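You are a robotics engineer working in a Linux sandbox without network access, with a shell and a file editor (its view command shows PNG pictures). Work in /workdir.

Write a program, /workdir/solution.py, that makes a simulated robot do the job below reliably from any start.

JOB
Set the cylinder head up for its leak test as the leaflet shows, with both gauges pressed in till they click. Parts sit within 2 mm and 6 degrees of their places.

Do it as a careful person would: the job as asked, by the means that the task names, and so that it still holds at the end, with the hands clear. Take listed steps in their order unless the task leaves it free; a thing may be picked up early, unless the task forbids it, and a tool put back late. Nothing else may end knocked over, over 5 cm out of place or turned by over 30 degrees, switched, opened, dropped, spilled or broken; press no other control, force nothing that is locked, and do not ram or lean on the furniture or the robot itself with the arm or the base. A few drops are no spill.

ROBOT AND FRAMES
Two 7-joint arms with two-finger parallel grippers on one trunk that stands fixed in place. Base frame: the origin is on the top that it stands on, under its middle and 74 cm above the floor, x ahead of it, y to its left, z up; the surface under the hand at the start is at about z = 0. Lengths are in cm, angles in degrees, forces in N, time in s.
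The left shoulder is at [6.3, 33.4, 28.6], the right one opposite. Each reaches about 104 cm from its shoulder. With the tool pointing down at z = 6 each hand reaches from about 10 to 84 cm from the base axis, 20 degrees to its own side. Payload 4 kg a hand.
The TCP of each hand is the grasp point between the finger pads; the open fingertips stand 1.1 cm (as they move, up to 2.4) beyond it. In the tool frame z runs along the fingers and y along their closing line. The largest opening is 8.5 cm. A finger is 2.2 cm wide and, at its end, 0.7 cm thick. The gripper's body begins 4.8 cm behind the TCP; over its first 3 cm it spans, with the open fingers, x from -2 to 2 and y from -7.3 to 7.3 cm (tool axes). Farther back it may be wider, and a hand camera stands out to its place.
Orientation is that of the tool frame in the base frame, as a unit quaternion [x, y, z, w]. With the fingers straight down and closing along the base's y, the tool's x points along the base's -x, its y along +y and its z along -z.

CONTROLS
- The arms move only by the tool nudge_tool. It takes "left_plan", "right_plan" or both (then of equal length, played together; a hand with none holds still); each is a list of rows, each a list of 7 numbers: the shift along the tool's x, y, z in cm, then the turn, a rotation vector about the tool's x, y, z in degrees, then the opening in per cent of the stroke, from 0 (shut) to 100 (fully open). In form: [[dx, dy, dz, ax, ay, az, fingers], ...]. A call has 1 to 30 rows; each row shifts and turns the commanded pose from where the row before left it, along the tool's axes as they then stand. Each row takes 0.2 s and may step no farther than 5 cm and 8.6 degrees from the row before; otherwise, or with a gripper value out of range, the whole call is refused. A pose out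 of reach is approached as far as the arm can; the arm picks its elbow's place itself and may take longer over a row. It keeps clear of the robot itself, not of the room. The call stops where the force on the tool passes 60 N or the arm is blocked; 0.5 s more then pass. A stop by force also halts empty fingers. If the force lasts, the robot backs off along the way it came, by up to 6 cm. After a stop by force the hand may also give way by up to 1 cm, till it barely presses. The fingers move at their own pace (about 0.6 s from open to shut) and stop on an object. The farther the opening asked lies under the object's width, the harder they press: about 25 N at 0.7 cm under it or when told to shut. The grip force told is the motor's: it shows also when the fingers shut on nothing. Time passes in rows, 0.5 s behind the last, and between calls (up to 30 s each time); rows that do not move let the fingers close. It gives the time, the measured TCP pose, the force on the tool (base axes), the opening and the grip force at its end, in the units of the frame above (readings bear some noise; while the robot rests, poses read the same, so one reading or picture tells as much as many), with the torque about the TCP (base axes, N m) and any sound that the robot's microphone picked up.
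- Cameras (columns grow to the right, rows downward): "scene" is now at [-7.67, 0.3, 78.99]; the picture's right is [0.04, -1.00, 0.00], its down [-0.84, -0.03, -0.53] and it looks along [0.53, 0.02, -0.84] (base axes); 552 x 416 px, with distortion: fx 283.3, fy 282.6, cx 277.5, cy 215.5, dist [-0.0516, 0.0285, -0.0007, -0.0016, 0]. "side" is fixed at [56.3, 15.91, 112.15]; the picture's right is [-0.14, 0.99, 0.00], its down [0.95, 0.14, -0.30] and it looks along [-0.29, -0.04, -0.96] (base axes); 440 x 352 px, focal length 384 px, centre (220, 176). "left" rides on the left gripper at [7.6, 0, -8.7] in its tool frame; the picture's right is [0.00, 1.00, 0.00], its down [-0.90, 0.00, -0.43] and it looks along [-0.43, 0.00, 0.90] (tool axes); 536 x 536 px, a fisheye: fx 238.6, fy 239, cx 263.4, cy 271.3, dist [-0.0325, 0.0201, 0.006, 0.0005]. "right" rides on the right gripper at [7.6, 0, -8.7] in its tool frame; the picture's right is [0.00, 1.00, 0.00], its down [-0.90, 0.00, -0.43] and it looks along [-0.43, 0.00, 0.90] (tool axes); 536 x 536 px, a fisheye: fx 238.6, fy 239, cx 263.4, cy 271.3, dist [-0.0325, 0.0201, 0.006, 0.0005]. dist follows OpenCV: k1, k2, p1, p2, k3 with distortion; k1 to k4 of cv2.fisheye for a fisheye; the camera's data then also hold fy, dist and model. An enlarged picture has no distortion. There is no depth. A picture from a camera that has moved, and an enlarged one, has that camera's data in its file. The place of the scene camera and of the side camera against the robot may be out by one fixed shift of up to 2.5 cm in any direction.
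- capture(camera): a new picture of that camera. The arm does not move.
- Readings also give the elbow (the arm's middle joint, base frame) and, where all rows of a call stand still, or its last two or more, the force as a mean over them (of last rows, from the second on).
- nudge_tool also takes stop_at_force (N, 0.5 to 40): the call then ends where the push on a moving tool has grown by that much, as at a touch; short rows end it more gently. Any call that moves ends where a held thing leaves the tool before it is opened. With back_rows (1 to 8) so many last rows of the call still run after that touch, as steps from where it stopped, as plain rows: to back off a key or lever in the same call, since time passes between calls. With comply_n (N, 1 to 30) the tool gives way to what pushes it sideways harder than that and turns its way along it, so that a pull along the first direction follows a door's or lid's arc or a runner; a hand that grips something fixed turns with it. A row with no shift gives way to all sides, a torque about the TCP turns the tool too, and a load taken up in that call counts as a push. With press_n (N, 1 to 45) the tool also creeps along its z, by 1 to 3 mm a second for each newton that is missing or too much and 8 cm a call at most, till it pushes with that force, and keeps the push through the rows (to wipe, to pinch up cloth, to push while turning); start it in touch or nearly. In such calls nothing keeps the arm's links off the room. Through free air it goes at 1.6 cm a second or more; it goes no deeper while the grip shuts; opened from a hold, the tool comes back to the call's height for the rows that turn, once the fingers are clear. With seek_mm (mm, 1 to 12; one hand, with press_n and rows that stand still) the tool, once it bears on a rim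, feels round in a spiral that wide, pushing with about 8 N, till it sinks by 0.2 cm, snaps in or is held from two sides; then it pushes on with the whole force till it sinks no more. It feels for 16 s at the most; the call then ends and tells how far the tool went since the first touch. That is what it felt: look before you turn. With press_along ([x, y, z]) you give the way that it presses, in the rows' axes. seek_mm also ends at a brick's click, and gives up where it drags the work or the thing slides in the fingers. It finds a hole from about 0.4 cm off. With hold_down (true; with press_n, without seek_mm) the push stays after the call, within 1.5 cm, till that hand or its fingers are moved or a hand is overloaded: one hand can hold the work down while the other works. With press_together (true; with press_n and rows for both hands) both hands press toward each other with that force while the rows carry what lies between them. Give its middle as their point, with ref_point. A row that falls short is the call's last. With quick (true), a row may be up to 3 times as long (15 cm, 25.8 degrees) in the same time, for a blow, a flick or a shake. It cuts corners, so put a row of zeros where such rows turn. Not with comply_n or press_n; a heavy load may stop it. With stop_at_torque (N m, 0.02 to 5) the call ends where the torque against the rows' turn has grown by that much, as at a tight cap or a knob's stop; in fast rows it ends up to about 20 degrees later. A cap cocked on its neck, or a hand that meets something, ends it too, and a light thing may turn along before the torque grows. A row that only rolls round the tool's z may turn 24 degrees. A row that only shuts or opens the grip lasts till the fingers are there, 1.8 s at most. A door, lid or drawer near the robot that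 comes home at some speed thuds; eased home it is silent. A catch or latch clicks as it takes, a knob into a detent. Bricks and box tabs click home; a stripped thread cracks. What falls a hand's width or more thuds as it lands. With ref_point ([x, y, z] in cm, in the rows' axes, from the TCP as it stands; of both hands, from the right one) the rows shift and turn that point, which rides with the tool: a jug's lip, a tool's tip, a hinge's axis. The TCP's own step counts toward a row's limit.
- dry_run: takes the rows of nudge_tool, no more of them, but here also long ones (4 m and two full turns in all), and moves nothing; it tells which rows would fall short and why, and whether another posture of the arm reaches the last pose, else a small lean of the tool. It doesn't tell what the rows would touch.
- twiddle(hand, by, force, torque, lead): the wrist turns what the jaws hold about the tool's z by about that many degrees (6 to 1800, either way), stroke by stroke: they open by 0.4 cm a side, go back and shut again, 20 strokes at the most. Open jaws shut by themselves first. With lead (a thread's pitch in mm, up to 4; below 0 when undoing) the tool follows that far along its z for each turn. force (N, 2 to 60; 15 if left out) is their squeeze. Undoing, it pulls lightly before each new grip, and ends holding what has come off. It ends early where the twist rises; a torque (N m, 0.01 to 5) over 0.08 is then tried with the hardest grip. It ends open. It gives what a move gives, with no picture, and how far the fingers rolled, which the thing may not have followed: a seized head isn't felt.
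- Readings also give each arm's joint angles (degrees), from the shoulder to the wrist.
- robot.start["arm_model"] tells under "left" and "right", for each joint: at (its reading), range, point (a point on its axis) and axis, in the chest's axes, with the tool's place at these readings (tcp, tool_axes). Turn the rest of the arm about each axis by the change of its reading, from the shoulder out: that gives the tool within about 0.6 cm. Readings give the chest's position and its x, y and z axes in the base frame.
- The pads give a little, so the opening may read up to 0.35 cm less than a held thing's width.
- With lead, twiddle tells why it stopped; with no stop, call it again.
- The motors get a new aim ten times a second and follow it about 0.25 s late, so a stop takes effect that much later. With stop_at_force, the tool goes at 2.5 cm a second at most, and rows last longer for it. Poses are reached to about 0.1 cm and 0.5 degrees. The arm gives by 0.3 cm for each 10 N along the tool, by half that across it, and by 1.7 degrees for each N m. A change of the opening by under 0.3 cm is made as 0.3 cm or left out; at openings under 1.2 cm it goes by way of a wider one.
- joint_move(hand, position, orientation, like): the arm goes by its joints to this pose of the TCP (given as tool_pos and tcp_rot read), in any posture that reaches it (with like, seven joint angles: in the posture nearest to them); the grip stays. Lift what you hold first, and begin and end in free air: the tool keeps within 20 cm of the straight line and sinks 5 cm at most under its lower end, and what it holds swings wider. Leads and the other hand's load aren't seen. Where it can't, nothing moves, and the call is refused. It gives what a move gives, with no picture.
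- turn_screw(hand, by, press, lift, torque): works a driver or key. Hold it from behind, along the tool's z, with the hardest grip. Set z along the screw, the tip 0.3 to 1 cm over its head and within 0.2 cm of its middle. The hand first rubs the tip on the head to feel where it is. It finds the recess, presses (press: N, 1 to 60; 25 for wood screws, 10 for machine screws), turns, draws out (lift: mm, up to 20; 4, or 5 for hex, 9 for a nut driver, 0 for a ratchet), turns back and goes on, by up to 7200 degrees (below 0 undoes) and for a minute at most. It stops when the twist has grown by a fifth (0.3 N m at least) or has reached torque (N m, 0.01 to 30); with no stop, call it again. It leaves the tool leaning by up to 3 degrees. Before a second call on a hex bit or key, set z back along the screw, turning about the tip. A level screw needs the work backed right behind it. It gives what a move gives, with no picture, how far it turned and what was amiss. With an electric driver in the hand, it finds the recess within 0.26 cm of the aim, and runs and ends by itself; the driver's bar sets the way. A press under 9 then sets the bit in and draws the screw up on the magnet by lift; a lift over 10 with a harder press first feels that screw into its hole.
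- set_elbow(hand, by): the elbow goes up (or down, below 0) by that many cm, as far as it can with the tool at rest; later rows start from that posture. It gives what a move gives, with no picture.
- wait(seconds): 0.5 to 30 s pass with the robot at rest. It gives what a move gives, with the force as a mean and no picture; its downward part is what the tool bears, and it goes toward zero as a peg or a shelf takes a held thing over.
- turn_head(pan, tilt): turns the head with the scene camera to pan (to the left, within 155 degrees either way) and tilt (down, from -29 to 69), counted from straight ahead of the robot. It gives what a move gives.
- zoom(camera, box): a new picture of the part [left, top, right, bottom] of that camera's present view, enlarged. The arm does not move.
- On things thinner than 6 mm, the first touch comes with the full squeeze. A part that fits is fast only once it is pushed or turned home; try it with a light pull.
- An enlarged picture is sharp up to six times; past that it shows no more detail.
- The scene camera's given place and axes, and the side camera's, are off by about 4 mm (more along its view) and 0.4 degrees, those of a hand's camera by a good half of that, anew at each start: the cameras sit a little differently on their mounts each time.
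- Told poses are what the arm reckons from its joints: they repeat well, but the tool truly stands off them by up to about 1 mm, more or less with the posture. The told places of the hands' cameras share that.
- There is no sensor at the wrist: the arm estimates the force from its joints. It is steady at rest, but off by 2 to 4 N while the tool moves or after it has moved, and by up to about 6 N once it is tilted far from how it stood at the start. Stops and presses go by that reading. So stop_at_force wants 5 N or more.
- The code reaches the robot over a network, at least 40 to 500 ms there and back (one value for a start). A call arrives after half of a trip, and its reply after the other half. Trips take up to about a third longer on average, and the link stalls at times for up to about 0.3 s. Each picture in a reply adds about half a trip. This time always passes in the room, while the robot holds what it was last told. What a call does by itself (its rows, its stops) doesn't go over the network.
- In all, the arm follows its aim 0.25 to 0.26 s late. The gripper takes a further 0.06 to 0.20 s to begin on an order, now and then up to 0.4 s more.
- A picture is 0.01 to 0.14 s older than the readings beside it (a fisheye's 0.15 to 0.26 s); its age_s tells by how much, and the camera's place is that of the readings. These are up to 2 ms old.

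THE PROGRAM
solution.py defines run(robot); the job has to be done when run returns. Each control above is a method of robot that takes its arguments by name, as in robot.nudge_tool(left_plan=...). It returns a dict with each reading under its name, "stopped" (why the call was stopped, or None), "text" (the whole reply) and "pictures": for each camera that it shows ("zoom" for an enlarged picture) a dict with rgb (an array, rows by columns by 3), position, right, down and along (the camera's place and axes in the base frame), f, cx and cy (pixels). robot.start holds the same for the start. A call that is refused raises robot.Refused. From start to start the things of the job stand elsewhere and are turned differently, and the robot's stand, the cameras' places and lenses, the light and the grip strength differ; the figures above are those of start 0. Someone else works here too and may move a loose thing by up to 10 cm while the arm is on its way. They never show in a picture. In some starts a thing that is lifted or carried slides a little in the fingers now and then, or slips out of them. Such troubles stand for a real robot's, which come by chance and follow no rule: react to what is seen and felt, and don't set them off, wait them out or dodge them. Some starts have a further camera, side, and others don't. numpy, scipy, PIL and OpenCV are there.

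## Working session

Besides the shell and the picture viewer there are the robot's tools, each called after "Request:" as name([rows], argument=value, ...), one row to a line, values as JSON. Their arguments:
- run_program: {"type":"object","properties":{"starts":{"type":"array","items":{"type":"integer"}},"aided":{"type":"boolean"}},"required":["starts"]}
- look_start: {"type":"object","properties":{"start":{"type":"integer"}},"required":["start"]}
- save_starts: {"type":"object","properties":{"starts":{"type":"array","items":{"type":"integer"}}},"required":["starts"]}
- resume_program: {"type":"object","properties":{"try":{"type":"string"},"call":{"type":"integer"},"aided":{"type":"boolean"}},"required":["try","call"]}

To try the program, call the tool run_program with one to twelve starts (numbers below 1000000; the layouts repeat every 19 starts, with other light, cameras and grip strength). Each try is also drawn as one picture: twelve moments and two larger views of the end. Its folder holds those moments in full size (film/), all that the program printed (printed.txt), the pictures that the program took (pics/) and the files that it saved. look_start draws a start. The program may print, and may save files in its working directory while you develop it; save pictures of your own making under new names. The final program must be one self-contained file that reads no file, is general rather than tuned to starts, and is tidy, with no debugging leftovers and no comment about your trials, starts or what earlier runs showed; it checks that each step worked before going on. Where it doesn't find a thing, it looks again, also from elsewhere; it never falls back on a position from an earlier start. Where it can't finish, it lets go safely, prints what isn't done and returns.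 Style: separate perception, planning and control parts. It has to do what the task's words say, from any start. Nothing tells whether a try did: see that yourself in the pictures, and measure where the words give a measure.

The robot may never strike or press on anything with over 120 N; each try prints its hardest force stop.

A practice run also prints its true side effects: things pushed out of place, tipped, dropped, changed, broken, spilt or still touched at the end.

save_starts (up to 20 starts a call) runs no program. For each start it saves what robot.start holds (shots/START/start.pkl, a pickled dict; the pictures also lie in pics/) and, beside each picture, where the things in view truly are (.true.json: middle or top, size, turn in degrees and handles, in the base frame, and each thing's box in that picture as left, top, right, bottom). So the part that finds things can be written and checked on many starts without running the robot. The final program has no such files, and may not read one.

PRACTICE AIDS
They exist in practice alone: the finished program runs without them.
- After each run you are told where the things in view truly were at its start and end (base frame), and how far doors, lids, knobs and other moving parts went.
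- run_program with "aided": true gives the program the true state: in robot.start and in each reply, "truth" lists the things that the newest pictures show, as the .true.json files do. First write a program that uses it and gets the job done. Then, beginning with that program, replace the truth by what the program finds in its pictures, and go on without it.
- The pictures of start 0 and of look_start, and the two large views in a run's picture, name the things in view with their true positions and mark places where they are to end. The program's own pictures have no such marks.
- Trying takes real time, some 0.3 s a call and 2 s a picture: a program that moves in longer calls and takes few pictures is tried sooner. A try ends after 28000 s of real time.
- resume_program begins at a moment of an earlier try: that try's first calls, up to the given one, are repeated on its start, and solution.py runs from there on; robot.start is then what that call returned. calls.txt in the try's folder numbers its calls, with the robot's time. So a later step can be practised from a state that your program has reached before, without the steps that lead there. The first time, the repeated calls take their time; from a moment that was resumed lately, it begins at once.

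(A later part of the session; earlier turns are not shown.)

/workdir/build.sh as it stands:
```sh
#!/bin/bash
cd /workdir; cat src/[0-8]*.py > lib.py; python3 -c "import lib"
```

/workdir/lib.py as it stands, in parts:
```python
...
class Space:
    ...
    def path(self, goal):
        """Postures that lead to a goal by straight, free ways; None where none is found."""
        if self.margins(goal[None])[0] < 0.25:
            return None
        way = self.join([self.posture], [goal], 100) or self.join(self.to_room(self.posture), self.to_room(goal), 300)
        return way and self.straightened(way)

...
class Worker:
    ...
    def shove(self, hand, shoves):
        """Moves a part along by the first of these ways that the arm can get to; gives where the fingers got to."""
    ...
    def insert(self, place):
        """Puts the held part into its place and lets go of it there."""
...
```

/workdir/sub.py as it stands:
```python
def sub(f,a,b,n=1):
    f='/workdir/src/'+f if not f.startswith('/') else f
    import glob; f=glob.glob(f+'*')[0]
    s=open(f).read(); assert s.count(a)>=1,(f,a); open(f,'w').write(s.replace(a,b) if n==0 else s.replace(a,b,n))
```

```bash
cd /workdir; for s in 1009 1011 1012 1016 1018; do echo == $s; awk '/SHOVE/{p=1} p{print} /SURVEY/{if(p&&!/SHOVE/)p=0} /AFTER|INJECT|TROUBLE/{print}' runs/038_start$s/trace.txt | grep -v "joint" | cut -c1-230; done
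```

```text
== 1009
 265.2 INJECT DROP at [ 19.01 -13.9    1.18] [ 0.93 -0.38  0.  ] 1.2
 297.7 SHOVE [ 18.33 -14.01   0.58] [-0.94  0.33 -0.  ] top
 297.7   shoves [(True, array([-1.04,  5.91,  0.  ]), array([-0.29,  0.  , -0.96])), (True, array([0.52, 2.95, 0.  ]), array([-0.29,  0.  , -0.96])), (True, array([-1.56,  8.86,  0.  ]), array([-0.29,  0.  , -0.96]))]
 329.7     nudge r [25.39 -5.5  17.41] F [ 2. -0.  1.] op 0.0 rows 1   
 336.9     nudge r [ 18.93 -13.98   3.87] F [1. 2. 2.] op 0.0 rows 14   
 343.5     nudge r [18.17 -9.1   3.52] F [ 2. -1.  1.] op 0.0 rows 30   
 345.2     nudge r [18.03 -8.21  3.53] F [ 1.  0. -0.] op 0.0 rows 5   
 351.1     nudge r [ 20.66 -14.     9.65] F [ 1. -0. -1.] op 0.0 rows 23   
 351.1 SURVEY right [17.33 -8.22  0.  ] 16 | call 158 real 362
 388.1 AFTER [(array([ 19.6 , -36.43,   1.3 ]), array([0., 0., 1.])), (array([17.04, -4.41,  0.58]), array([0.98, 0.18, 0.  ]))]
 452.1 INJECT DROP at [36.43  1.01  1.18] [-0.95  0.33  0.  ] 0.6
 485.1 SHOVE [36.61  1.61  0.58] [ 0.98 -0.18 -0.  ] behind
 485.1   shoves [(False, array([4.5 , 7.79, 0.  ]), array([ 0.,  0., -1.])), (False, array([2.05, 5.64, 0.  ]), array([-0.29,  0.  , -0.96])), (False, array([3. , 5.2, 0. ]), array([ 0.,  0., -1.]))]
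 505.5     nudge r [37.69  1.61 20.55] F [0. 1. 1.] op 0.0 rows 1   
 516.3     nudge r [36.2  -1.05  2.65] F [ 1. -1.  2.] op 0.0 rows 20   
 523.0     nudge r [39.17  3.96  2.74] F [ 1. -0.  1.] op 0.0 rows 30   
 527.1     nudge r [40.81  6.84  2.66] F [1. 1. 1.] op 0.0 rows 17   
 534.6     nudge r [36.28 -0.99  9.97] F [0. 1. 0.] op 0.0 rows 30   
 537.2     nudge r [36.27 -1.01 14.7 ] F [ 0.  0. -2.] op 0.0 rows 5   
 537.2 SURVEY right [40.8   6.84  0.  ] 16 | call 253 real 496
 571.5 AFTER [(array([17.04, -4.41,  0.58]), array([0.98, 0.18, 0.  ])), (array([37.39,  5.81,  0.58]), array([ 0.92,  0.39, -0.  ]))]
== 1011
 311.9 INJECT DROP at [ 23.93 -15.51   1.18] [-0.45  0.89  0.  ] 0.8999999999999999
 350.2 SHOVE [ 23.21 -15.67   0.58] [-0.51  0.86 -0.  ] behind
 350.2   shoves [(False, array([-8.86, -1.56,  0.  ]), array([-0.29,  0.  , -0.96])), (False, array([-8.46, -3.08,  0.  ]), array([-0.54,  0.31, -0.78])), (False, array([-5.91, -1.04,  0.  ]), array([-0.29,  0.  , -0.96]))]
 364.5     nudge r [32.16 -8.6  17.84] F [-1. -1.  1.] op 0.0 rows 1   
 374.5     nudge r [ 26.49 -15.63   2.88] F [0. 0. 3.] op 0.0 rows 17   
 381.1     nudge r [ 20.9  -16.66   2.73] F [ 1. -0.  1.] op 0.0 rows 30   
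 385.2     nudge r [ 17.39 -17.25   2.64] F [ 0.  0. -0.] op 0.0 rows 18   
 392.6     nudge r [ 28.48 -15.77   9.8 ] F [-1. -0.  1.] op 0.0 rows 30   
 393.9     nudge r [ 29.08 -15.74  11.56] F [-2. -1.  0.] op 0.0 rows 2   
 393.9 SURVEY right [ 16.7  -17.25   0.  ] 16 | call 178 real 276
 421.2 AFTER [(array([ 22.04, -28.48,   1.7 ]), array([0., 0., 1.])), (array([ 15.52, -17.25,   0.58]), array([-0.17,  0.99,  0.  ]))]
 473.1 INJECT DROP at [ 31.88 -15.52   1.18] [ 0.47 -0.88  0.  ] 0.8999999999999999
 501.1 SHOVE [ 28.91 -16.24   0.58] [-0.4   0.92  0.  ] top
 501.1   shoves [(True, array([-2.3 , -1.93,  0.  ]), array([ 0.,  0., -1.])), (True, array([ 2.82, -1.03,  0.  ]), array([ 0.,  0., -1.])), (True, array([ 2.6, -1.5,  0. ]), array([ 0.,  0., -1.]))]
 514.4     nudge r [37.89 -9.74 19.45] F [-1. -1.  1.] op 0.0 rows 1   
 523.6     nudge r [ 28.89 -16.21   3.69] F [-1. -0.  4.] op 0.0 rows 14   
 527.8     nudge r [ 26.68 -18.11   3.42] F [1. 0. 2.] op 0.0 rows 18   
 532.4     nudge r [ 28.88 -16.28   9.72] F [-1. -1. -0.] op 0.0 rows 17   
 532.4 SURVEY right [ 28.74 -33.72   0.  ] 24 | call 274 real 384
 561.7 AFTER [(array([ 15.48, -17.25,   0.58]), array([-0.16,  0.99, -0.  ])), (array([ 28.35, -17.07,   0.58]), array([-0.39,  0.92, -0.  ]))]
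== 1012
 288.2 INJECT DROP at [41.14 -9.74  1.18] [-0.86  0.51  0.  ] 0.6
 334.8 SHOVE [41.13 -9.93  0.58] [ 0.85 -0.53 -0.  ] behind
 334.8   shoves [(False, array([5.2, 3. , 0. ]), array([ 0.,  0., -1.])), (False, array([5.64, 2.05, 0.  ]), array([ 0.,  0., -1.])), (False, array([6.89, 5.79, 0.  ]), array([ 0.,  0., -1.]))]
 353.1     nudge r [35.82 -5.76 19.58] F [ 4. -2. -0.] op 0.0 rows 1   
 363.6     nudge r [ 38.86 -11.32   2.69] F [3. 1. 1.] op 0.0 rows 16   
 370.6     nudge r [43.7  -8.43  2.68] F [ 3. -0. -1.] op 0.0 rows 30   
 371.9     nudge r [43.97 -8.27  2.68] F [ 1. -2. -0.] op 0.0 rows 2   
 378.7     nudge r [ 38.92 -11.19  10.75] F [ 2.  0. -2.] op 0.0 rows 24   
 378.7 SURVEY right [43.97 -8.27  0.  ] 16 | call 158 real 375
 424.2 AFTER [(array([ 30.98, -11.65,   1.3 ]), array([-0., -0., -1.])), (array([44.38, -6.52,  0.58]), array([-0.89,  0.45,  0.  ]))]
== 1016
 209.5 INJECT DROP at [ 35.54 -15.39   1.18] [ 0.76 -0.64  0.  ] 0.3
 240.8 SHOVE [ 35.46 -15.38   0.58] [-0.79  0.61  0.  ] behind
 240.8   shoves [(False, array([6., 0., 0.]), array([ 0.,  0., -1.])), (False, array([ 5.91, -1.04,  0.  ]), array([ 0.,  0., -1.])), (False, array([ 5.64, -2.05,  0.  ]), array([ 0.  ,  0.29, -0.96]))]
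 253.4     nudge r [28.25 -9.95 19.59] F [ 2. -0.  1.] op 0.0 rows 1   
 265.7     nudge r [ 32.54 -15.88   2.63] F [ 1. -0.  1.] op 0.0 rows 17   
 272.2     nudge r [ 38.36 -15.97   2.72] F [-0. -0.  1.] op 0.0 rows 30   
 273.2     nudge r [ 38.75 -15.95   2.74] F [-0. -0. -1.] op 0.0 rows 2   
 280.2     nudge r [ 32.52 -15.94  11.65] F [ 0. -0.  0.] op 0.0 rows 26   
 280.2 SURVEY right [ 38.75 -15.95   0.  ] 16 | call 159 real 203
 308.7 AFTER [(array([ 23.42, -23.47,   1.7 ]), array([0., 0., 1.])), (array([ 39.16, -14.07,   0.58]), array([-0.8,  0.6,  0. ]))]
 371.0 INJECT DROP at [ 29.97 -15.36   1.18] [ 0.73 -0.68  0.  ] 0.6
 404.0 SHOVE [ 29.67 -15.78   0.53] [ 0.78 -0.62  0.07] top
 404.0   shoves [(True, array([ 2.82, -1.03,  0.  ]), array([ 0.,  0., -1.])), (True, array([ 0.52, -2.95,  0.  ]), array([-0.29,  0.  , -0.96])), (True, array([ 5.64, -2.05,  0.  ]), array([ 0.,  0., -1.]))]
 416.6     nudge r [36.38 -6.26 17.97] F [ 2. -1.  1.] op 0.0 rows 1   
 434.5     nudge r [ 30.47 -16.39   3.79] F [ 1. -1.  0.] op 0.0 rows 14   
 438.9     nudge r [ 33.22 -17.41   3.55] F [-0.  0.  2.] op 0.0 rows 19   
 443.5     nudge r [ 30.5  -16.43   9.55] F [1. 0. 0.] op 0.0 rows 17   
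 443.5 SURVEY right [ 33.22 -17.39   0.  ] 16 | call 253 real 384
 472.8 AFTER [(array([ 39.17, -14.14,   0.58]), array([-0.78,  0.62,  0.  ])), (array([ 32.33, -16.71,   0.58]), array([-0.78,  0.62,  0.  ]))]
== 1018
 314.1 INJECT DROP at [31.34 -6.6   1.18] [ 0.84 -0.54  0.  ] 0.6
 359.0 SHOVE [31.42 -6.11  0.55] [-0.94  0.32 -0.09] top
 359.0   shoves [(True, array([ 2.6, -1.5,  0. ]), array([ 0.,  0., -1.])), (True, array([ 4.6 , -3.86,  0.  ]), array([ 0.,  0., -1.])), (True, array([ 5.2, -3. ,  0. ]), array([ 0.,  0., -1.]))]
 380.6     nudge r [34.23 -3.74 20.25] F [-1. -0. -0.] op 0.0 rows 1   
 395.1     nudge r [32.34 -6.4   3.73] F [1. 1. 0.] op 0.0 rows 16   
 399.8     nudge r [34.89 -7.99  3.53] F [-1.  1. -0.] op 0.0 rows 19   
 405.7     nudge r [32.36 -6.4  11.8 ] F [ 1.  0. -0.] op 0.0 rows 20   
 405.7 SURVEY right [34.88 -7.99  0.  ] 16 | call 167 real 290
 451.7 AFTER [(array([ 18.43, -17.28,   1.71]), array([0., 0., 1.])), (array([31.43, -6.26,  0.58]), array([-0.83,  0.55, -0.  ]))]
 509.3 INJECT DROP at [ 30.94 -13.15   1.18] [-0.85 -0.52  0.  ] 1.2
 550.4 SHOVE [31.44 -6.24  0.58] [-0.83  0.56 -0.  ] behind
 550.4   shoves [(False, array([1.93, 2.3 , 0.  ]), array([-0.31,  0.54, -0.78])), (False, array([3.86, 4.6 , 0.  ]), array([-0.31,  0.54, -0.78])), (False, array([5.79, 6.89, 0.  ]), array([-0.31,  0.54, -0.78]))]
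 574.4     nudge r [ 36.01 -10.33  20.21] F [ 1.  0. -2.] op 0.0 rows 1   
 587.9     nudge r [31.51 -9.87  2.96] F [-0.  1. -1.] op 0.0 rows 14   
 592.0     nudge r [33.58 -7.5   2.97] F [-1. -1.  2.] op 0.0 rows 16   
 596.9     nudge r [ 33.36 -13.23   7.65] F [-0. -1.  0.] op 0.0 rows 17   
 596.9 SURVEY right [32.83 -6.2   0.  ] 16 | call 260 real 414
 641.2 AFTER [(array([ 29.93, -12.7 ,   0.58]), array([0.84, 0.54, 0.  ])), (array([32.41, -5.22,  0.58]), array([ 0.89, -0.46, -0.  ]))]
```

```bash
cd /workdir; export OMP_NUM_THREADS=1; python3 - <<'EOF'
import sys; sys.path.insert(0,'/workdir')
from sub import sub
sub('85','0.3 * shove.on_top * Z','0.4 * shove.on_top * Z')
EOF
./build.sh; cp lib.py solution.py; awk 'length>120' solution.py; python3 -m pyflakes solution.py 2>&1 | head; grep -nE "open\(|pickle|devhook|import os|say\(|truth|start[0-9]" solution.py; sed -n 1,25p solution.py; diff tmp/lib_036.py solution.py
```

```text
python3.13: No module named pyflakes
"""Sets the cylinder head up for its leak test.

The leaflet's order is kept: four intake valves, four exhaust valves, two
dowels, the test plate, two gauges.  Each part is found in the hand cameras'
pictures by fitting its outline, gripped, measured again in the hand against
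its place, put in with a guarded move and checked in a last picture.

Lengths are in cm, angles in degrees, forces in N.  A pose is a 4 x 4 matrix.
The file has four parts: geometry and models, perception, planning, control.
"""
import copy
import functools
from dataclasses import dataclass, field, replace

import cv2
import numpy as np
from scipy.spatial.transform import Rotation


# =============================================================================
# Geometry
# =============================================================================

X, Y, Z = np.eye(3)

1135a1136,1139
>     def walls(self):
>         """What stands on the bench."""
>         return [solid for solid in self.solids if solid is not TABLE] + [self.arm.column]
> 
1275a1280
>     give: float = 0.4       # by how much less than the width the pads may end up apart
1308a1314,1323
> def slanted_pinches(shape):
>     """Grips from the side that close at a slant to a short pin, for one against an edge; it may turn between them."""
>     for slant, lean, side in grid(either_way(range(15, 76, 15)), either_way((0, 15, 30)), either_way((0, 0.45, 0.8))):
>         width = np.abs(turn(Y, slant)[2]) @ (2 * shape.radius, 0, shape.length)
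>         rotation = frame(-X, Y) @ turn(Z, slant) @ turn(Y, lean)
>         tool = pose(shape.middle, rotation) @ pose((side, 0, 0.3 - fingertip(width)))
>         if carry(tool, hand_points(width))[:, 0].min() > 0.08 - shape.radius:
>             yield Grip(tool, width, 4 + 0.6 * side ** 2, firm=False, give=width - 0.8)
> 
> 
1324c1339
<                 *pinches(shape, 0.9, (0, 0.5, 0.85))]
---
>                 *pinches(shape, 0.9, (0, 0.5, 0.85)), *slanted_pinches(shape)]
1386c1401
<     room = clearance(spots + Z, [solid for solid in space.solids if solid is not TABLE] + [space.arm.column], 11)
---
>     room = clearance(spots + Z, space.walls(), 11)
1521a1537,1591
> @dataclass
> class Shove:
>     """How to move a part along with the shut fingers: from behind it, or else bearing on its top."""
>     standoff: np.ndarray
>     start: np.ndarray
>     shift: np.ndarray
>     on_top: bool
>     posture: np.ndarray
> 
> 
> def free_shifts(space, part):
>     """Level shifts along which a part's middle meets nothing, each with a rating of the room that it leads to."""
>     shifts = np.vstack([circle(0 * Z, length) @ turn(Z, by) for length in (3, 6, 9) for by in (0, 10, 20)])
>     gaps = clearance(part.middle + shifts[:, None] * np.linspace(0, 1, 19)[:, None], space.walls(), 4)
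>     room = gaps[:, -1] + 0.5 * clearance(part.middle + shifts + 7 * Z, space.walls(), 10) - 0.2 * norm(shifts)
>     free = gaps.min(1) > min(gaps[0, 0], 1) - 0.1
>     return zip(shifts[free], room[free])
> 
> 
> def fingers_at(part, way, on_top):
>     """Poses of the shut hand, the steepest first, with its tips just over a part or low behind it."""
>     skin, axes = carry(part.pose, skin_of(part.shape, 0.3)), frame(Z, way).T
>     lowest, highest = skin[:, 2].min(), skin[:, 2].max()
>     if on_top:
>         tips = skin[skin[:, 2] > highest - 0.05].mean(0) + grid((0, 0.5), (0, -0.5, 0.5), [0]) @ axes
>     else:
>         tips = part.middle + grid([((skin - part.middle) @ way).min() - 1.5], either_way((0, 0.5, 1)), [0]) @ axes
>     leans = [0 * Z, *circle(0 * Z, 0.3), *circle(0 * Z, 0.8)][:13 if on_top else None]
>     turns = np.array([least_turn(Z, Z + lean) @ frame(-Z, way) @ turn(Z, np.arange(0, 360, 30)) for lean in leans])
>     tools = (pose(tips, turns[:, :, None]) @ pose(-fingertip(0) * Z)).reshape(-1, 4, 4)
>     height = highest + 0.15 if on_top else lowest + 0.25
>     return shifted(tools, np.outer(height - carry(tools, hand_points(0, 0.8))[..., 2].min(1), Z))
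> 
> 
> def plan_shoves(space, part):
>     """Ways to move a part that no grip has room for to more open ground; a little chance lets each try differ."""
>     beside, found = Space(space.arm, space.posture, space.solids + part.solids(), space.points), []
>     options = [(1.5 * on_top - room + 0.5 * RANDOM.normal(), shift, on_top)
>                for shift, room in free_shifts(space, part) for on_top in (False, True)]
>     for _, shift, on_top in sorted(options, key=lambda option: option[0]):
>         tools = fingers_at(part, unit(shift), on_top)
>         tools = tools[beside.gaps(tools, hand_points(0, 0.8), 0.5) > 0.12]
>         for share in (1.0, 0.5, 0.25, 0.75):
>             tools = tools[space.gaps(shifted(tools, share * shift), hand_points(0, 0.8), 0.5) > 0.12]
>         for tool in tools[:60]:
>             standoff = way_in(beside, tool, 0)
>             postures = [] if standoff is None else space.best_postures([standoff, tool, shifted(tool, shift)])[0]
>             if len(postures):
>                 found.append(Shove(standoff, tool, shift, on_top, postures[0, 0]))
>                 break
>         if len(found) >= 3:
>             break
>     return found
> 
> 
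1821a1892,1896
>     def lose(self, shape, where):
>         """Notes where a part was last known to be, so that a search begins there."""
>         self.lost.setdefault(shape, []).append(where)
>         self.unsearched = []
> 
1896c1971
<             self.scout.lost.setdefault(part.shape, []).append(self.tool[:3, 3])
---
>             self.scout.lose(part.shape, self.tool[:3, 3])
1951c2026
<         if not max(pick.grip.width - 0.4, 0.1) < body.opening(hand) < pick.grip.width + 0.3:
---
>         if not max(pick.grip.width - pick.grip.give, 0.1) < body.opening(hand) < pick.grip.width + 0.3:
1968a2044,2057
>     def shove(self, hand, shoves):
>         """Moves a part along by the first of these ways that the arm can get to; gives where the fingers got to."""
>         self.hand = hand
>         self.body.set_opening(hand, 0)
>         shove = shoves[self.swing([(shove.standoff, shove.posture) for shove in shoves])]
>         near, sink = shove.start @ pose(-LAST_BIT * Z), 0.4 * shove.on_top * Z
>         back = [(near, 0.5), (shove.standoff, 1.0)]
>         if self.slide((near, 1.0), (shove.start, 0.25)):
>             self.slide((shifted(shove.start, -sink), 0.1), (shifted(shove.start, shove.shift - sink), 0.2), force=14)
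>             back = [(shifted(self.tool, sink), 0.2), (shove.start, 0.5)] + back
>         where = carry(self.tool, fingertip(0) * Z)
>         self.slide(*back, force=15)
>         return where
> 
2153c2242
<         """The hand, its picks and whether they lead straight to the place; what has failed twice comes last."""
---
>         """The hand, its picks, if any, and whether they lead straight to the place; what failed twice comes last."""
2166c2255,2269
<         raise Trouble(f"no {place.shape.name} can be gripped", parts[0].middle)
---
>         return None, [], False
> 
>     def dislodge(self, part):
>         """Pushes a part that no grip has room for to more open ground, where it is then looked for."""
>         scout, side = self.scout, hand_for(part.shape)
>         may_slide = part.shape is not PLATE and hole_of(part, scout.things) is None and part.middle[2] < DECK - 2
>         for hand in (side, other(side)) if may_slide else ():
>             scout.make_room(hand, part.middle)
>             shoves = plan_shoves(scout.space(hand, [part]), part)
>             if shoves:
>                 where = self.worker.shove(hand, shoves)
>                 scout.things.remove(part)
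>                 scout.lose(part.shape, where)
>                 raise Trouble(f"the {part.shape.name} had to be pushed clear for a grip", where)
>         raise Trouble(f"no {part.shape.name} can be gripped", part.middle)
2216a2320,2321
>         if not picks:
>             self.dislodge(scout.loose(place.shape)[0])
```

```bash
cd /workdir; cp solution.py tmp/solution_039.py; cp -r src tmp/src_039; md5sum solution.py
```

```text
cc624b9c7e739939a6ab5dcdc2adb31a  solution.py
```

Request:
run_program(starts=[608007,608008,608009,608010,608011,608012])

```text
start 608007: the program ran to its end; ended at 1063 s after 588 calls; force stops 0; side effects: none; picture: runs/039_start608007/film.png
truly, at the start (base frame, cm): intake valve middle [30.0, 38.3, 3.4], turned -123.0 degrees; intake valve middle [34.6, 29.2, 4.8], turned -96.0 degrees; intake valve middle [28.1, 24.6, 4.8], turned -96.0 degrees; intake valve middle [33.5, 18.8, 4.8], turned -96.0 degrees; exhaust valve middle [34.3, 40.5, 0.8], turned 37.0 degrees; exhaust valve middle [28.6, 29.8, 4.8], turned -96.0 degrees; exhaust valve middle [34.0, 24.0, 4.8], turned -96.0 degrees; exhaust valve middle [27.6, 19.4, 4.8], turned -96.0 degrees; deck dowel middle [23.0, -19.7, 1.7], turned -90.0 degrees; deck dowel middle [22.9, -24.2, 1.7], turned -90.0 degrees; test plate middle [42.2, -32.9, 3.4], turned 85.0 degrees; vacuum gauge middle [22.9, -30.7, 2.7], turned -90.0 degrees; vacuum gauge middle [23.2, -44.6, 2.3], turned -14.0 degrees; leak test leaflet middle [55.6, 5.5, 13.3], turned -88.0 degrees; test head middle [27.5, 0.0, 5.3], turned -90.0 degrees; gauge board middle [29.9, -29.7, 0.7], turned -90.0 degrees
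truly, at the end (base frame, cm): intake valve middle [29.6, 7.6, 6.0], turned -128.0 degrees; intake valve middle [29.5, -3.5, 6.0], turned -143.0 degrees; intake valve middle [29.5, 3.4, 6.0], turned -118.0 degrees; intake valve middle [29.6, -7.6, 6.0], turned -136.0 degrees; exhaust valve middle [25.5, 7.6, 6.0], turned 173.0 degrees; exhaust valve middle [25.5, 3.4, 6.0], turned -140.0 degrees; exhaust valve middle [25.5, -7.6, 6.0], turned -141.0 degrees; exhaust valve middle [25.5, -3.4, 6.0], turned -133.0 degrees; deck dowel middle [31.5, -11.4, 10.9], turned -101.0 degrees; deck dowel middle [23.5, 11.4, 10.9], turned -165.0 degrees; test plate middle [27.5, 0.0, 12.9], turned 90.0 degrees; vacuum gauge middle [27.5, -6.2, 14.1], turned -97.0 degrees; vacuum gauge middle [27.5, 6.2, 14.1], turned 17.0 degrees
The head is set up for its leak test.

start 608008: the program ran to its end; ended at 1000 s after 591 calls; force stops 0; side effects: none; picture: runs/039_start608008/film.png
truly, at the start (base frame, cm): intake valve middle [27.2, 37.9, 4.8], turned -94.0 degrees; intake valve middle [32.9, 32.3, 4.8], turned -94.0 degrees; intake valve middle [26.6, 27.5, 4.8], turned -94.0 degrees; intake valve middle [32.3, 21.9, 4.8], turned -94.0 degrees; exhaust valve middle [33.2, 37.5, 4.8], turned -94.0 degrees; exhaust valve middle [26.9, 32.7, 4.8], turned -94.0 degrees; exhaust valve middle [32.6, 27.1, 4.8], turned -94.0 degrees; exhaust valve middle [26.3, 22.3, 4.8], turned -94.0 degrees; deck dowel middle [23.3, -22.1, 1.7], turned -89.0 degrees; deck dowel middle [23.3, -26.6, 1.7], turned -89.0 degrees; test plate middle [38.9, -33.7, 3.7], turned -60.0 degrees; vacuum gauge middle [23.4, -33.1, 2.7], turned -89.0 degrees; vacuum gauge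 middle [20.9, -46.3, 2.3], turned -19.0 degrees; test head middle [27.5, 0.0, 5.3], turned -90.0 degrees; leak test leaflet middle [56.4, 4.3, 13.3], turned -89.0 degrees; valve board middle [29.8, 29.9, 1.7], turned -94.0 degrees
truly, at the end (base frame, cm): intake valve middle [29.5, 7.5, 6.0], turned -82.0 degrees; intake valve middle [29.6, 3.5, 6.0], turned -142.0 degrees; intake valve middle [29.5, -3.5, 6.0], turned -164.0 degrees; intake valve middle [29.6, -7.6, 6.0], turned -135.0 degrees; exhaust valve middle [25.5, 7.5, 6.0], turned -156.0 degrees; exhaust valve middle [25.4, 3.5, 6.0], turned -104.0 degrees; exhaust valve middle [25.4, -3.5, 6.0], turned -144.0 degrees; exhaust valve middle [25.5, -7.6, 6.0], turned -138.0 degrees; deck dowel middle [23.5, 11.4, 10.9], turned -165.0 degrees; deck dowel middle [31.5, -11.4, 10.9], turned -103.0 degrees; test plate middle [27.4, 0.0, 12.9], turned 90.0 degrees; vacuum gauge middle [27.4, -6.2, 14.1], turned -78.0 degrees; vacuum gauge middle [27.4, 6.2, 14.1], turned 27.0 degrees
The head is set up for its leak test.

start 608009: the program ran to its end; ended at 1366 s after 732 calls; force stops 0; side effects: none; picture: runs/039_start608009/film.png
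truly, at the start (base frame, cm): intake valve middle [24.4, 38.5, 4.8], turned -86.0 degrees; intake valve middle [30.7, 33.7, 4.8], turned -86.0 degrees; intake valve middle [25.0, 28.2, 4.8], turned -86.0 degrees; intake valve middle [21.2, 22.9, 0.9], turned 1.0 degrees; exhaust valve middle [34.0, 40.6, 0.8], turned 14.0 degrees; exhaust valve middle [24.7, 33.3, 4.8], turned -86.0 degrees; exhaust valve middle [31.4, 17.0, 0.8], turned -96.0 degrees; exhaust valve middle [38.1, 20.3, 0.8], turned 170.0 degrees; deck dowel middle [23.4, -23.6, 1.7], turned -95.0 degrees; deck dowel middle [23.0, -28.1, 1.7], turned -95.0 degrees; test plate middle [39.7, -37.4, 3.7], turned -146.0 degrees; vacuum gauge middle [22.5, -34.5, 2.7], turned -95.0 degrees; vacuum gauge middle [21.8, -42.0, 2.7], turned -95.0 degrees; leak test leaflet middle [55.7, 4.3, 13.3], turned -87.0 degrees; valve board middle [27.9, 30.9, 1.7], turned -86.0 degrees; test head middle [27.5, 0.0, 5.3], turned -90.0 degrees
truly, at the end (base frame, cm): intake valve middle [29.6, -7.5, 6.0], turned -133.0 degrees; intake valve middle [29.5, -3.5, 6.0], turned -148.0 degrees; intake valve middle [29.6, 3.5, 6.0], turned -122.0 degrees; intake valve middle [29.5, 7.6, 6.0], turned -19.0 degrees; exhaust valve middle [25.5, 3.5, 6.0], turned -6.0 degrees; exhaust valve middle [25.4, -7.6, 6.0], turned -132.0 degrees; exhaust valve middle [25.4, 7.5, 6.0], turned 62.0 degrees; exhaust valve middle [25.5, -3.4, 6.0], turned -89.0 degrees; deck dowel middle [31.5, -11.4, 10.9], turned -124.0 degrees; deck dowel middle [23.5, 11.4, 10.9], turned -156.0 degrees; test plate middle [27.5, 0.0, 12.9], turned -90.0 degrees; vacuum gauge middle [27.5, -6.2, 14.1], turned -67.0 degrees; vacuum gauge middle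 [27.5, 6.2, 14.1], turned -59.0 degrees
Setback: the left arm did not arrive: stopped (left hand): the held thing left the tool; the commanded pose is now the measured one
Setback: the exhaust valve slipped out
The head is set up for its leak test.

start 608010: the program ran to its end; ended at 1254 s after 630 calls; force stops 0; side effects: none; picture: runs/039_start608010/film.png
truly, at the start (base frame, cm): intake valve middle [30.5, 39.7, 4.4], turned 44.0 degrees; intake valve middle [32.0, 31.6, 4.8], turned -90.0 degrees; intake valve middle [26.0, 26.4, 4.8], turned -90.0 degrees; intake valve middle [32.0, 21.2, 4.8], turned -90.0 degrees; exhaust valve middle [21.9, 35.5, 0.8], turned -172.0 degrees; exhaust valve middle [26.0, 31.6, 4.8], turned -90.0 degrees; exhaust valve middle [36.7, 28.8, 2.5], turned -135.0 degrees; exhaust valve middle [27.2, 17.7, 3.4], turned -19.0 degrees; deck dowel middle [25.3, -46.0, 1.3], turned -84.0 degrees; deck dowel middle [24.0, -16.8, 1.3], turned -147.0 degrees; test plate middle [35.5, -31.5, 3.7], turned -90.0 degrees; vacuum gauge middle [24.5, -32.5, 2.7], turned -90.0 degrees; vacuum gauge middle [24.5, -40.0, 2.7], turned -90.0 degrees; test head middle [27.5, 0.0, 5.3], turned -90.0 degrees; leak test leaflet middle [55.2, 5.9, 13.3], turned -89.0 degrees; valve board middle [29.0, 29.0, 1.7], turned -90.0 degrees
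truly, at the end (base frame, cm): intake valve middle [29.6, 7.6, 6.0], turned 1.0 degrees; intake valve middle [29.5, -7.6, 6.0], turned -150.0 degrees; intake valve middle [29.6, -3.5, 6.0], turned -143.0 degrees; intake valve middle [29.6, 3.4, 6.0], turned -119.0 degrees; exhaust valve middle [25.5, 7.6, 6.0], turned -36.0 degrees; exhaust valve middle [25.4, -7.5, 6.0], turned -135.0 degrees; exhaust valve middle [25.4, 3.4, 6.0], turned -26.0 degrees; exhaust valve middle [25.4, -3.5, 6.0], turned -135.0 degrees; deck dowel middle [31.5, -11.4, 10.9], turned -30.0 degrees; deck dowel middle [23.5, 11.4, 10.9], turned -146.0 degrees; test plate middle [27.5, -0.1, 12.9], turned 90.0 degrees; vacuum gauge middle [27.5, 6.1, 14.1], turned -95.0 degrees; vacuum gauge middle [27.5, -6.3, 14.1], turned -55.0 degrees
The head is set up for its leak test.

start 608011: the program ran to its end; ended at 1343 s after 655 calls; force stops 0; side effects: none; picture: runs/039_start608011/film.png
truly, at the start (base frame, cm): intake valve middle [21.0, 41.8, 4.8], turned -90.0 degrees; intake valve middle [27.0, 36.6, 4.8], turned -90.0 degrees; intake valve middle [15.7, 28.9, 0.9], turned 26.0 degrees; intake valve middle [31.8, 26.8, 2.6], turned -141.0 degrees; exhaust valve middle [27.0, 41.8, 4.8], turned -90.0 degrees; exhaust valve middle [21.0, 36.6, 4.8], turned -90.0 degrees; exhaust valve middle [27.0, 31.4, 4.8], turned -90.0 degrees; exhaust valve middle [15.0, 32.1, 2.1], turned 140.0 degrees; deck dowel middle [18.4, -17.4, 1.7], turned -92.0 degrees; deck dowel middle [25.6, -11.6, 1.3], turned 55.0 degrees; test plate middle [32.4, -37.7, 3.7], turned -62.0 degrees; vacuum gauge middle [17.9, -28.3, 2.7], turned -92.0 degrees; vacuum gauge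 middle [16.2, -41.4, 2.3], turned 136.0 degrees; leak test leaflet middle [50.7, 16.8, 13.3], turned -91.0 degrees; test head middle [22.5, 5.0, 5.3], turned -90.0 degrees; valve board middle [24.0, 34.0, 1.7], turned -90.0 degrees
truly, at the end (base frame, cm): intake valve middle [24.6, 1.5, 6.0], turned -135.0 degrees; intake valve middle [24.6, -2.6, 6.0], turned -158.0 degrees; intake valve middle [24.6, 12.5, 6.0], turned 105.0 degrees; intake valve middle [24.5, 8.5, 6.0], turned -45.0 degrees; exhaust valve middle [20.4, 8.4, 6.0], turned -173.0 degrees; exhaust valve middle [20.5, 1.5, 6.0], turned -124.0 degrees; exhaust valve middle [20.4, -2.6, 6.0], turned -125.0 degrees; exhaust valve middle [20.5, 12.6, 6.0], turned -167.0 degrees; deck dowel middle [26.5, -6.4, 10.9], turned -92.0 degrees; deck dowel middle [18.5, 16.4, 10.9], turned 101.0 degrees; test plate middle [22.6, 5.0, 12.9], turned 90.0 degrees; vacuum gauge middle [22.6, -1.2, 14.1], turned -108.0 degrees; vacuum gauge middle [22.6, 11.2, 14.1], turned 123.0 degrees
The head is set up for its leak test.

start 608012: the program ran to its end; ended at 2124 s after 1090 calls; force stops 0; side effects: none; picture: runs/039_start608012/film.png
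truly, at the start (base frame, cm): intake valve middle [20.9, 41.5, 4.8], turned -90.0 degrees; intake valve middle [26.9, 36.3, 4.8], turned -90.0 degrees; intake valve middle [13.6, 31.8, 0.9], turned -108.0 degrees; intake valve middle [30.4, 26.6, 3.4], turned -142.0 degrees; exhaust valve middle [24.7, 47.6, 0.8], turned 55.0 degrees; exhaust valve middle [13.7, 38.1, 0.8], turned 28.0 degrees; exhaust valve middle [26.8, 31.1, 4.8], turned -90.0 degrees; exhaust valve middle [20.8, 25.9, 4.8], turned -90.0 degrees; deck dowel middle [20.7, -18.7, 1.7], turned -93.0 degrees; deck dowel middle [22.1, -11.5, 1.3], turned 57.0 degrees; test plate middle [31.2, -29.2, 3.7], turned -93.0 degrees; vacuum gauge middle [20.1, -29.7, 2.7], turned -93.0 degrees; vacuum gauge middle [19.7, -37.1, 2.7], turned -93.0 degrees; leak test leaflet middle [51.0, 13.9, 13.3], turned -94.0 degrees; gauge board middle [27.2, -29.0, 0.7], turned -93.0 degrees; valve board middle [23.9, 33.7, 1.7], turned -90.0 degrees
truly, at the end (base frame, cm): intake valve middle [24.5, -2.5, 6.0], turned 171.0 degrees; intake valve middle [24.5, 1.6, 6.0], turned -135.0 degrees; intake valve middle [24.6, 12.6, 6.0], turned -35.0 degrees; intake valve middle [24.6, 8.4, 6.0], turned 72.0 degrees; exhaust valve middle [20.4, 8.5, 6.0], turned -177.0 degrees; exhaust valve middle [20.5, 1.6, 6.0], turned 42.0 degrees; exhaust valve middle [20.4, -2.5, 6.0], turned 155.0 degrees; exhaust valve middle [20.4, 12.6, 6.0], turned 123.0 degrees; deck dowel middle [26.5, -6.4, 10.9], turned -124.0 degrees; deck dowel middle [18.5, 16.4, 10.9], turned 119.0 degrees; test plate middle [22.4, 5.1, 12.9], turned -90.0 degrees; vacuum gauge middle [22.5, -1.1, 14.1], turned -11.0 degrees; vacuum gauge middle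 [22.4, 11.3, 14.1], turned -107.0 degrees
Setback: the right arm did not arrive: stopped (right hand): the held thing left the tool; the commanded pose is now the measured one
Setback: the exhaust valve slipped out
Setback: the intake valve was not gripped
Setback: the intake valve slipped out
Setback: the intake valve was not gripped
The head is set up for its leak test.
```

View /workdir/runs/039_start608012/film.png

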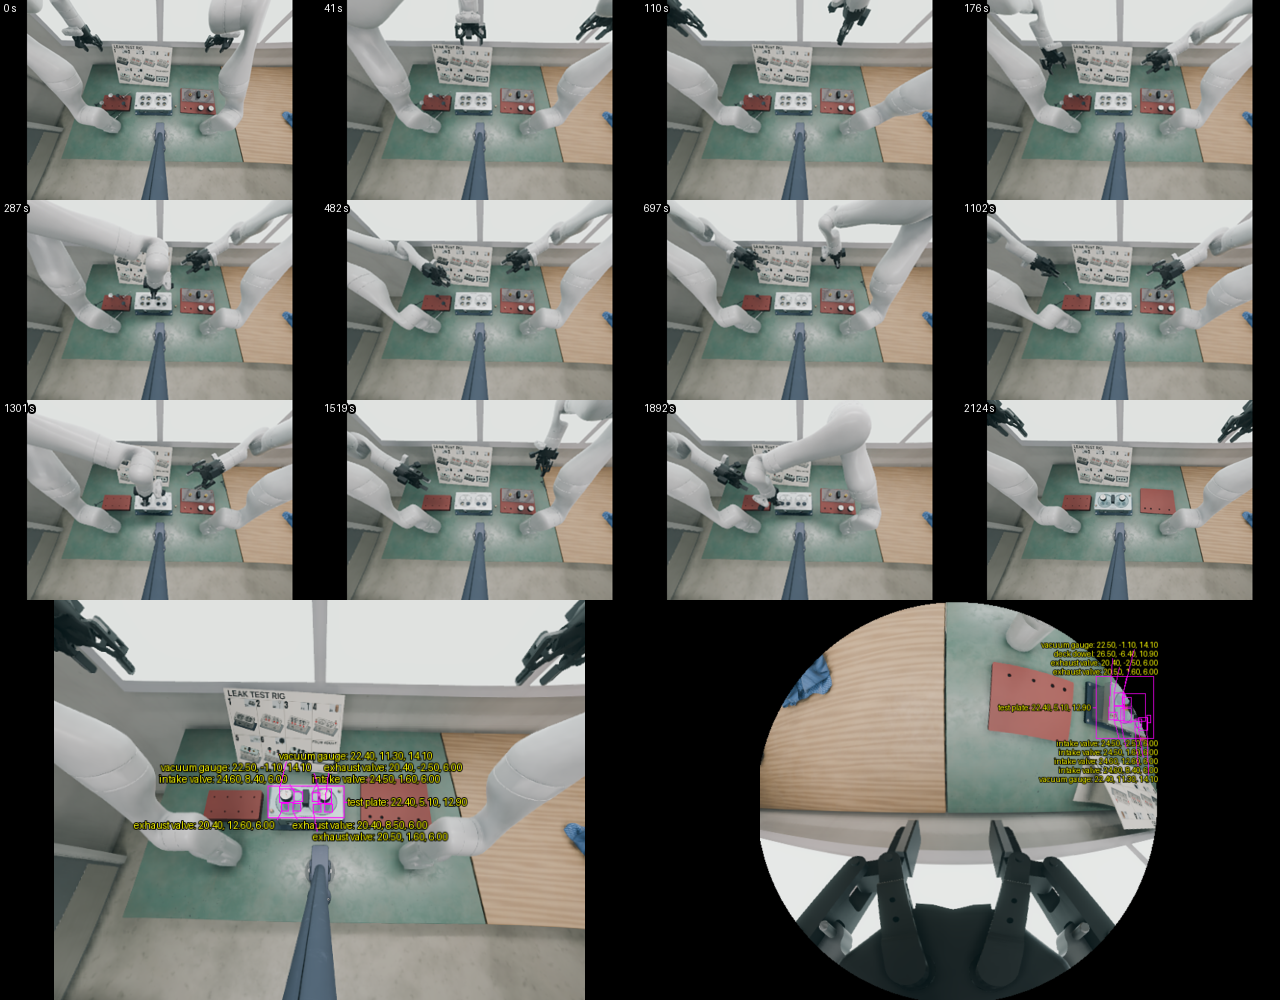

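```bash
cd /workdir; ls runs/039_start608012; for d in runs/039_*; do echo $d $(grep -ciE "snap|click" $d/calls.txt); done; head -3 runs/039_start608012/calls.txt | cut -c1-250; grep -nE "left the tool|thud" runs/039_start608012/calls.txt runs/039_start608009/calls.txt | cut -c1-250
```

```text
calls.txt
film
film.png
pics
printed.txt
solution.py
runs/039_start608007 0
runs/039_start608008 0
runs/039_start608009 0
runs/039_start608010 0
runs/039_start608011 0
runs/039_start608012 0
1 4.1 s nudge_tool
2 8.2 s nudge_tool
3 10.4 s joint_move
```

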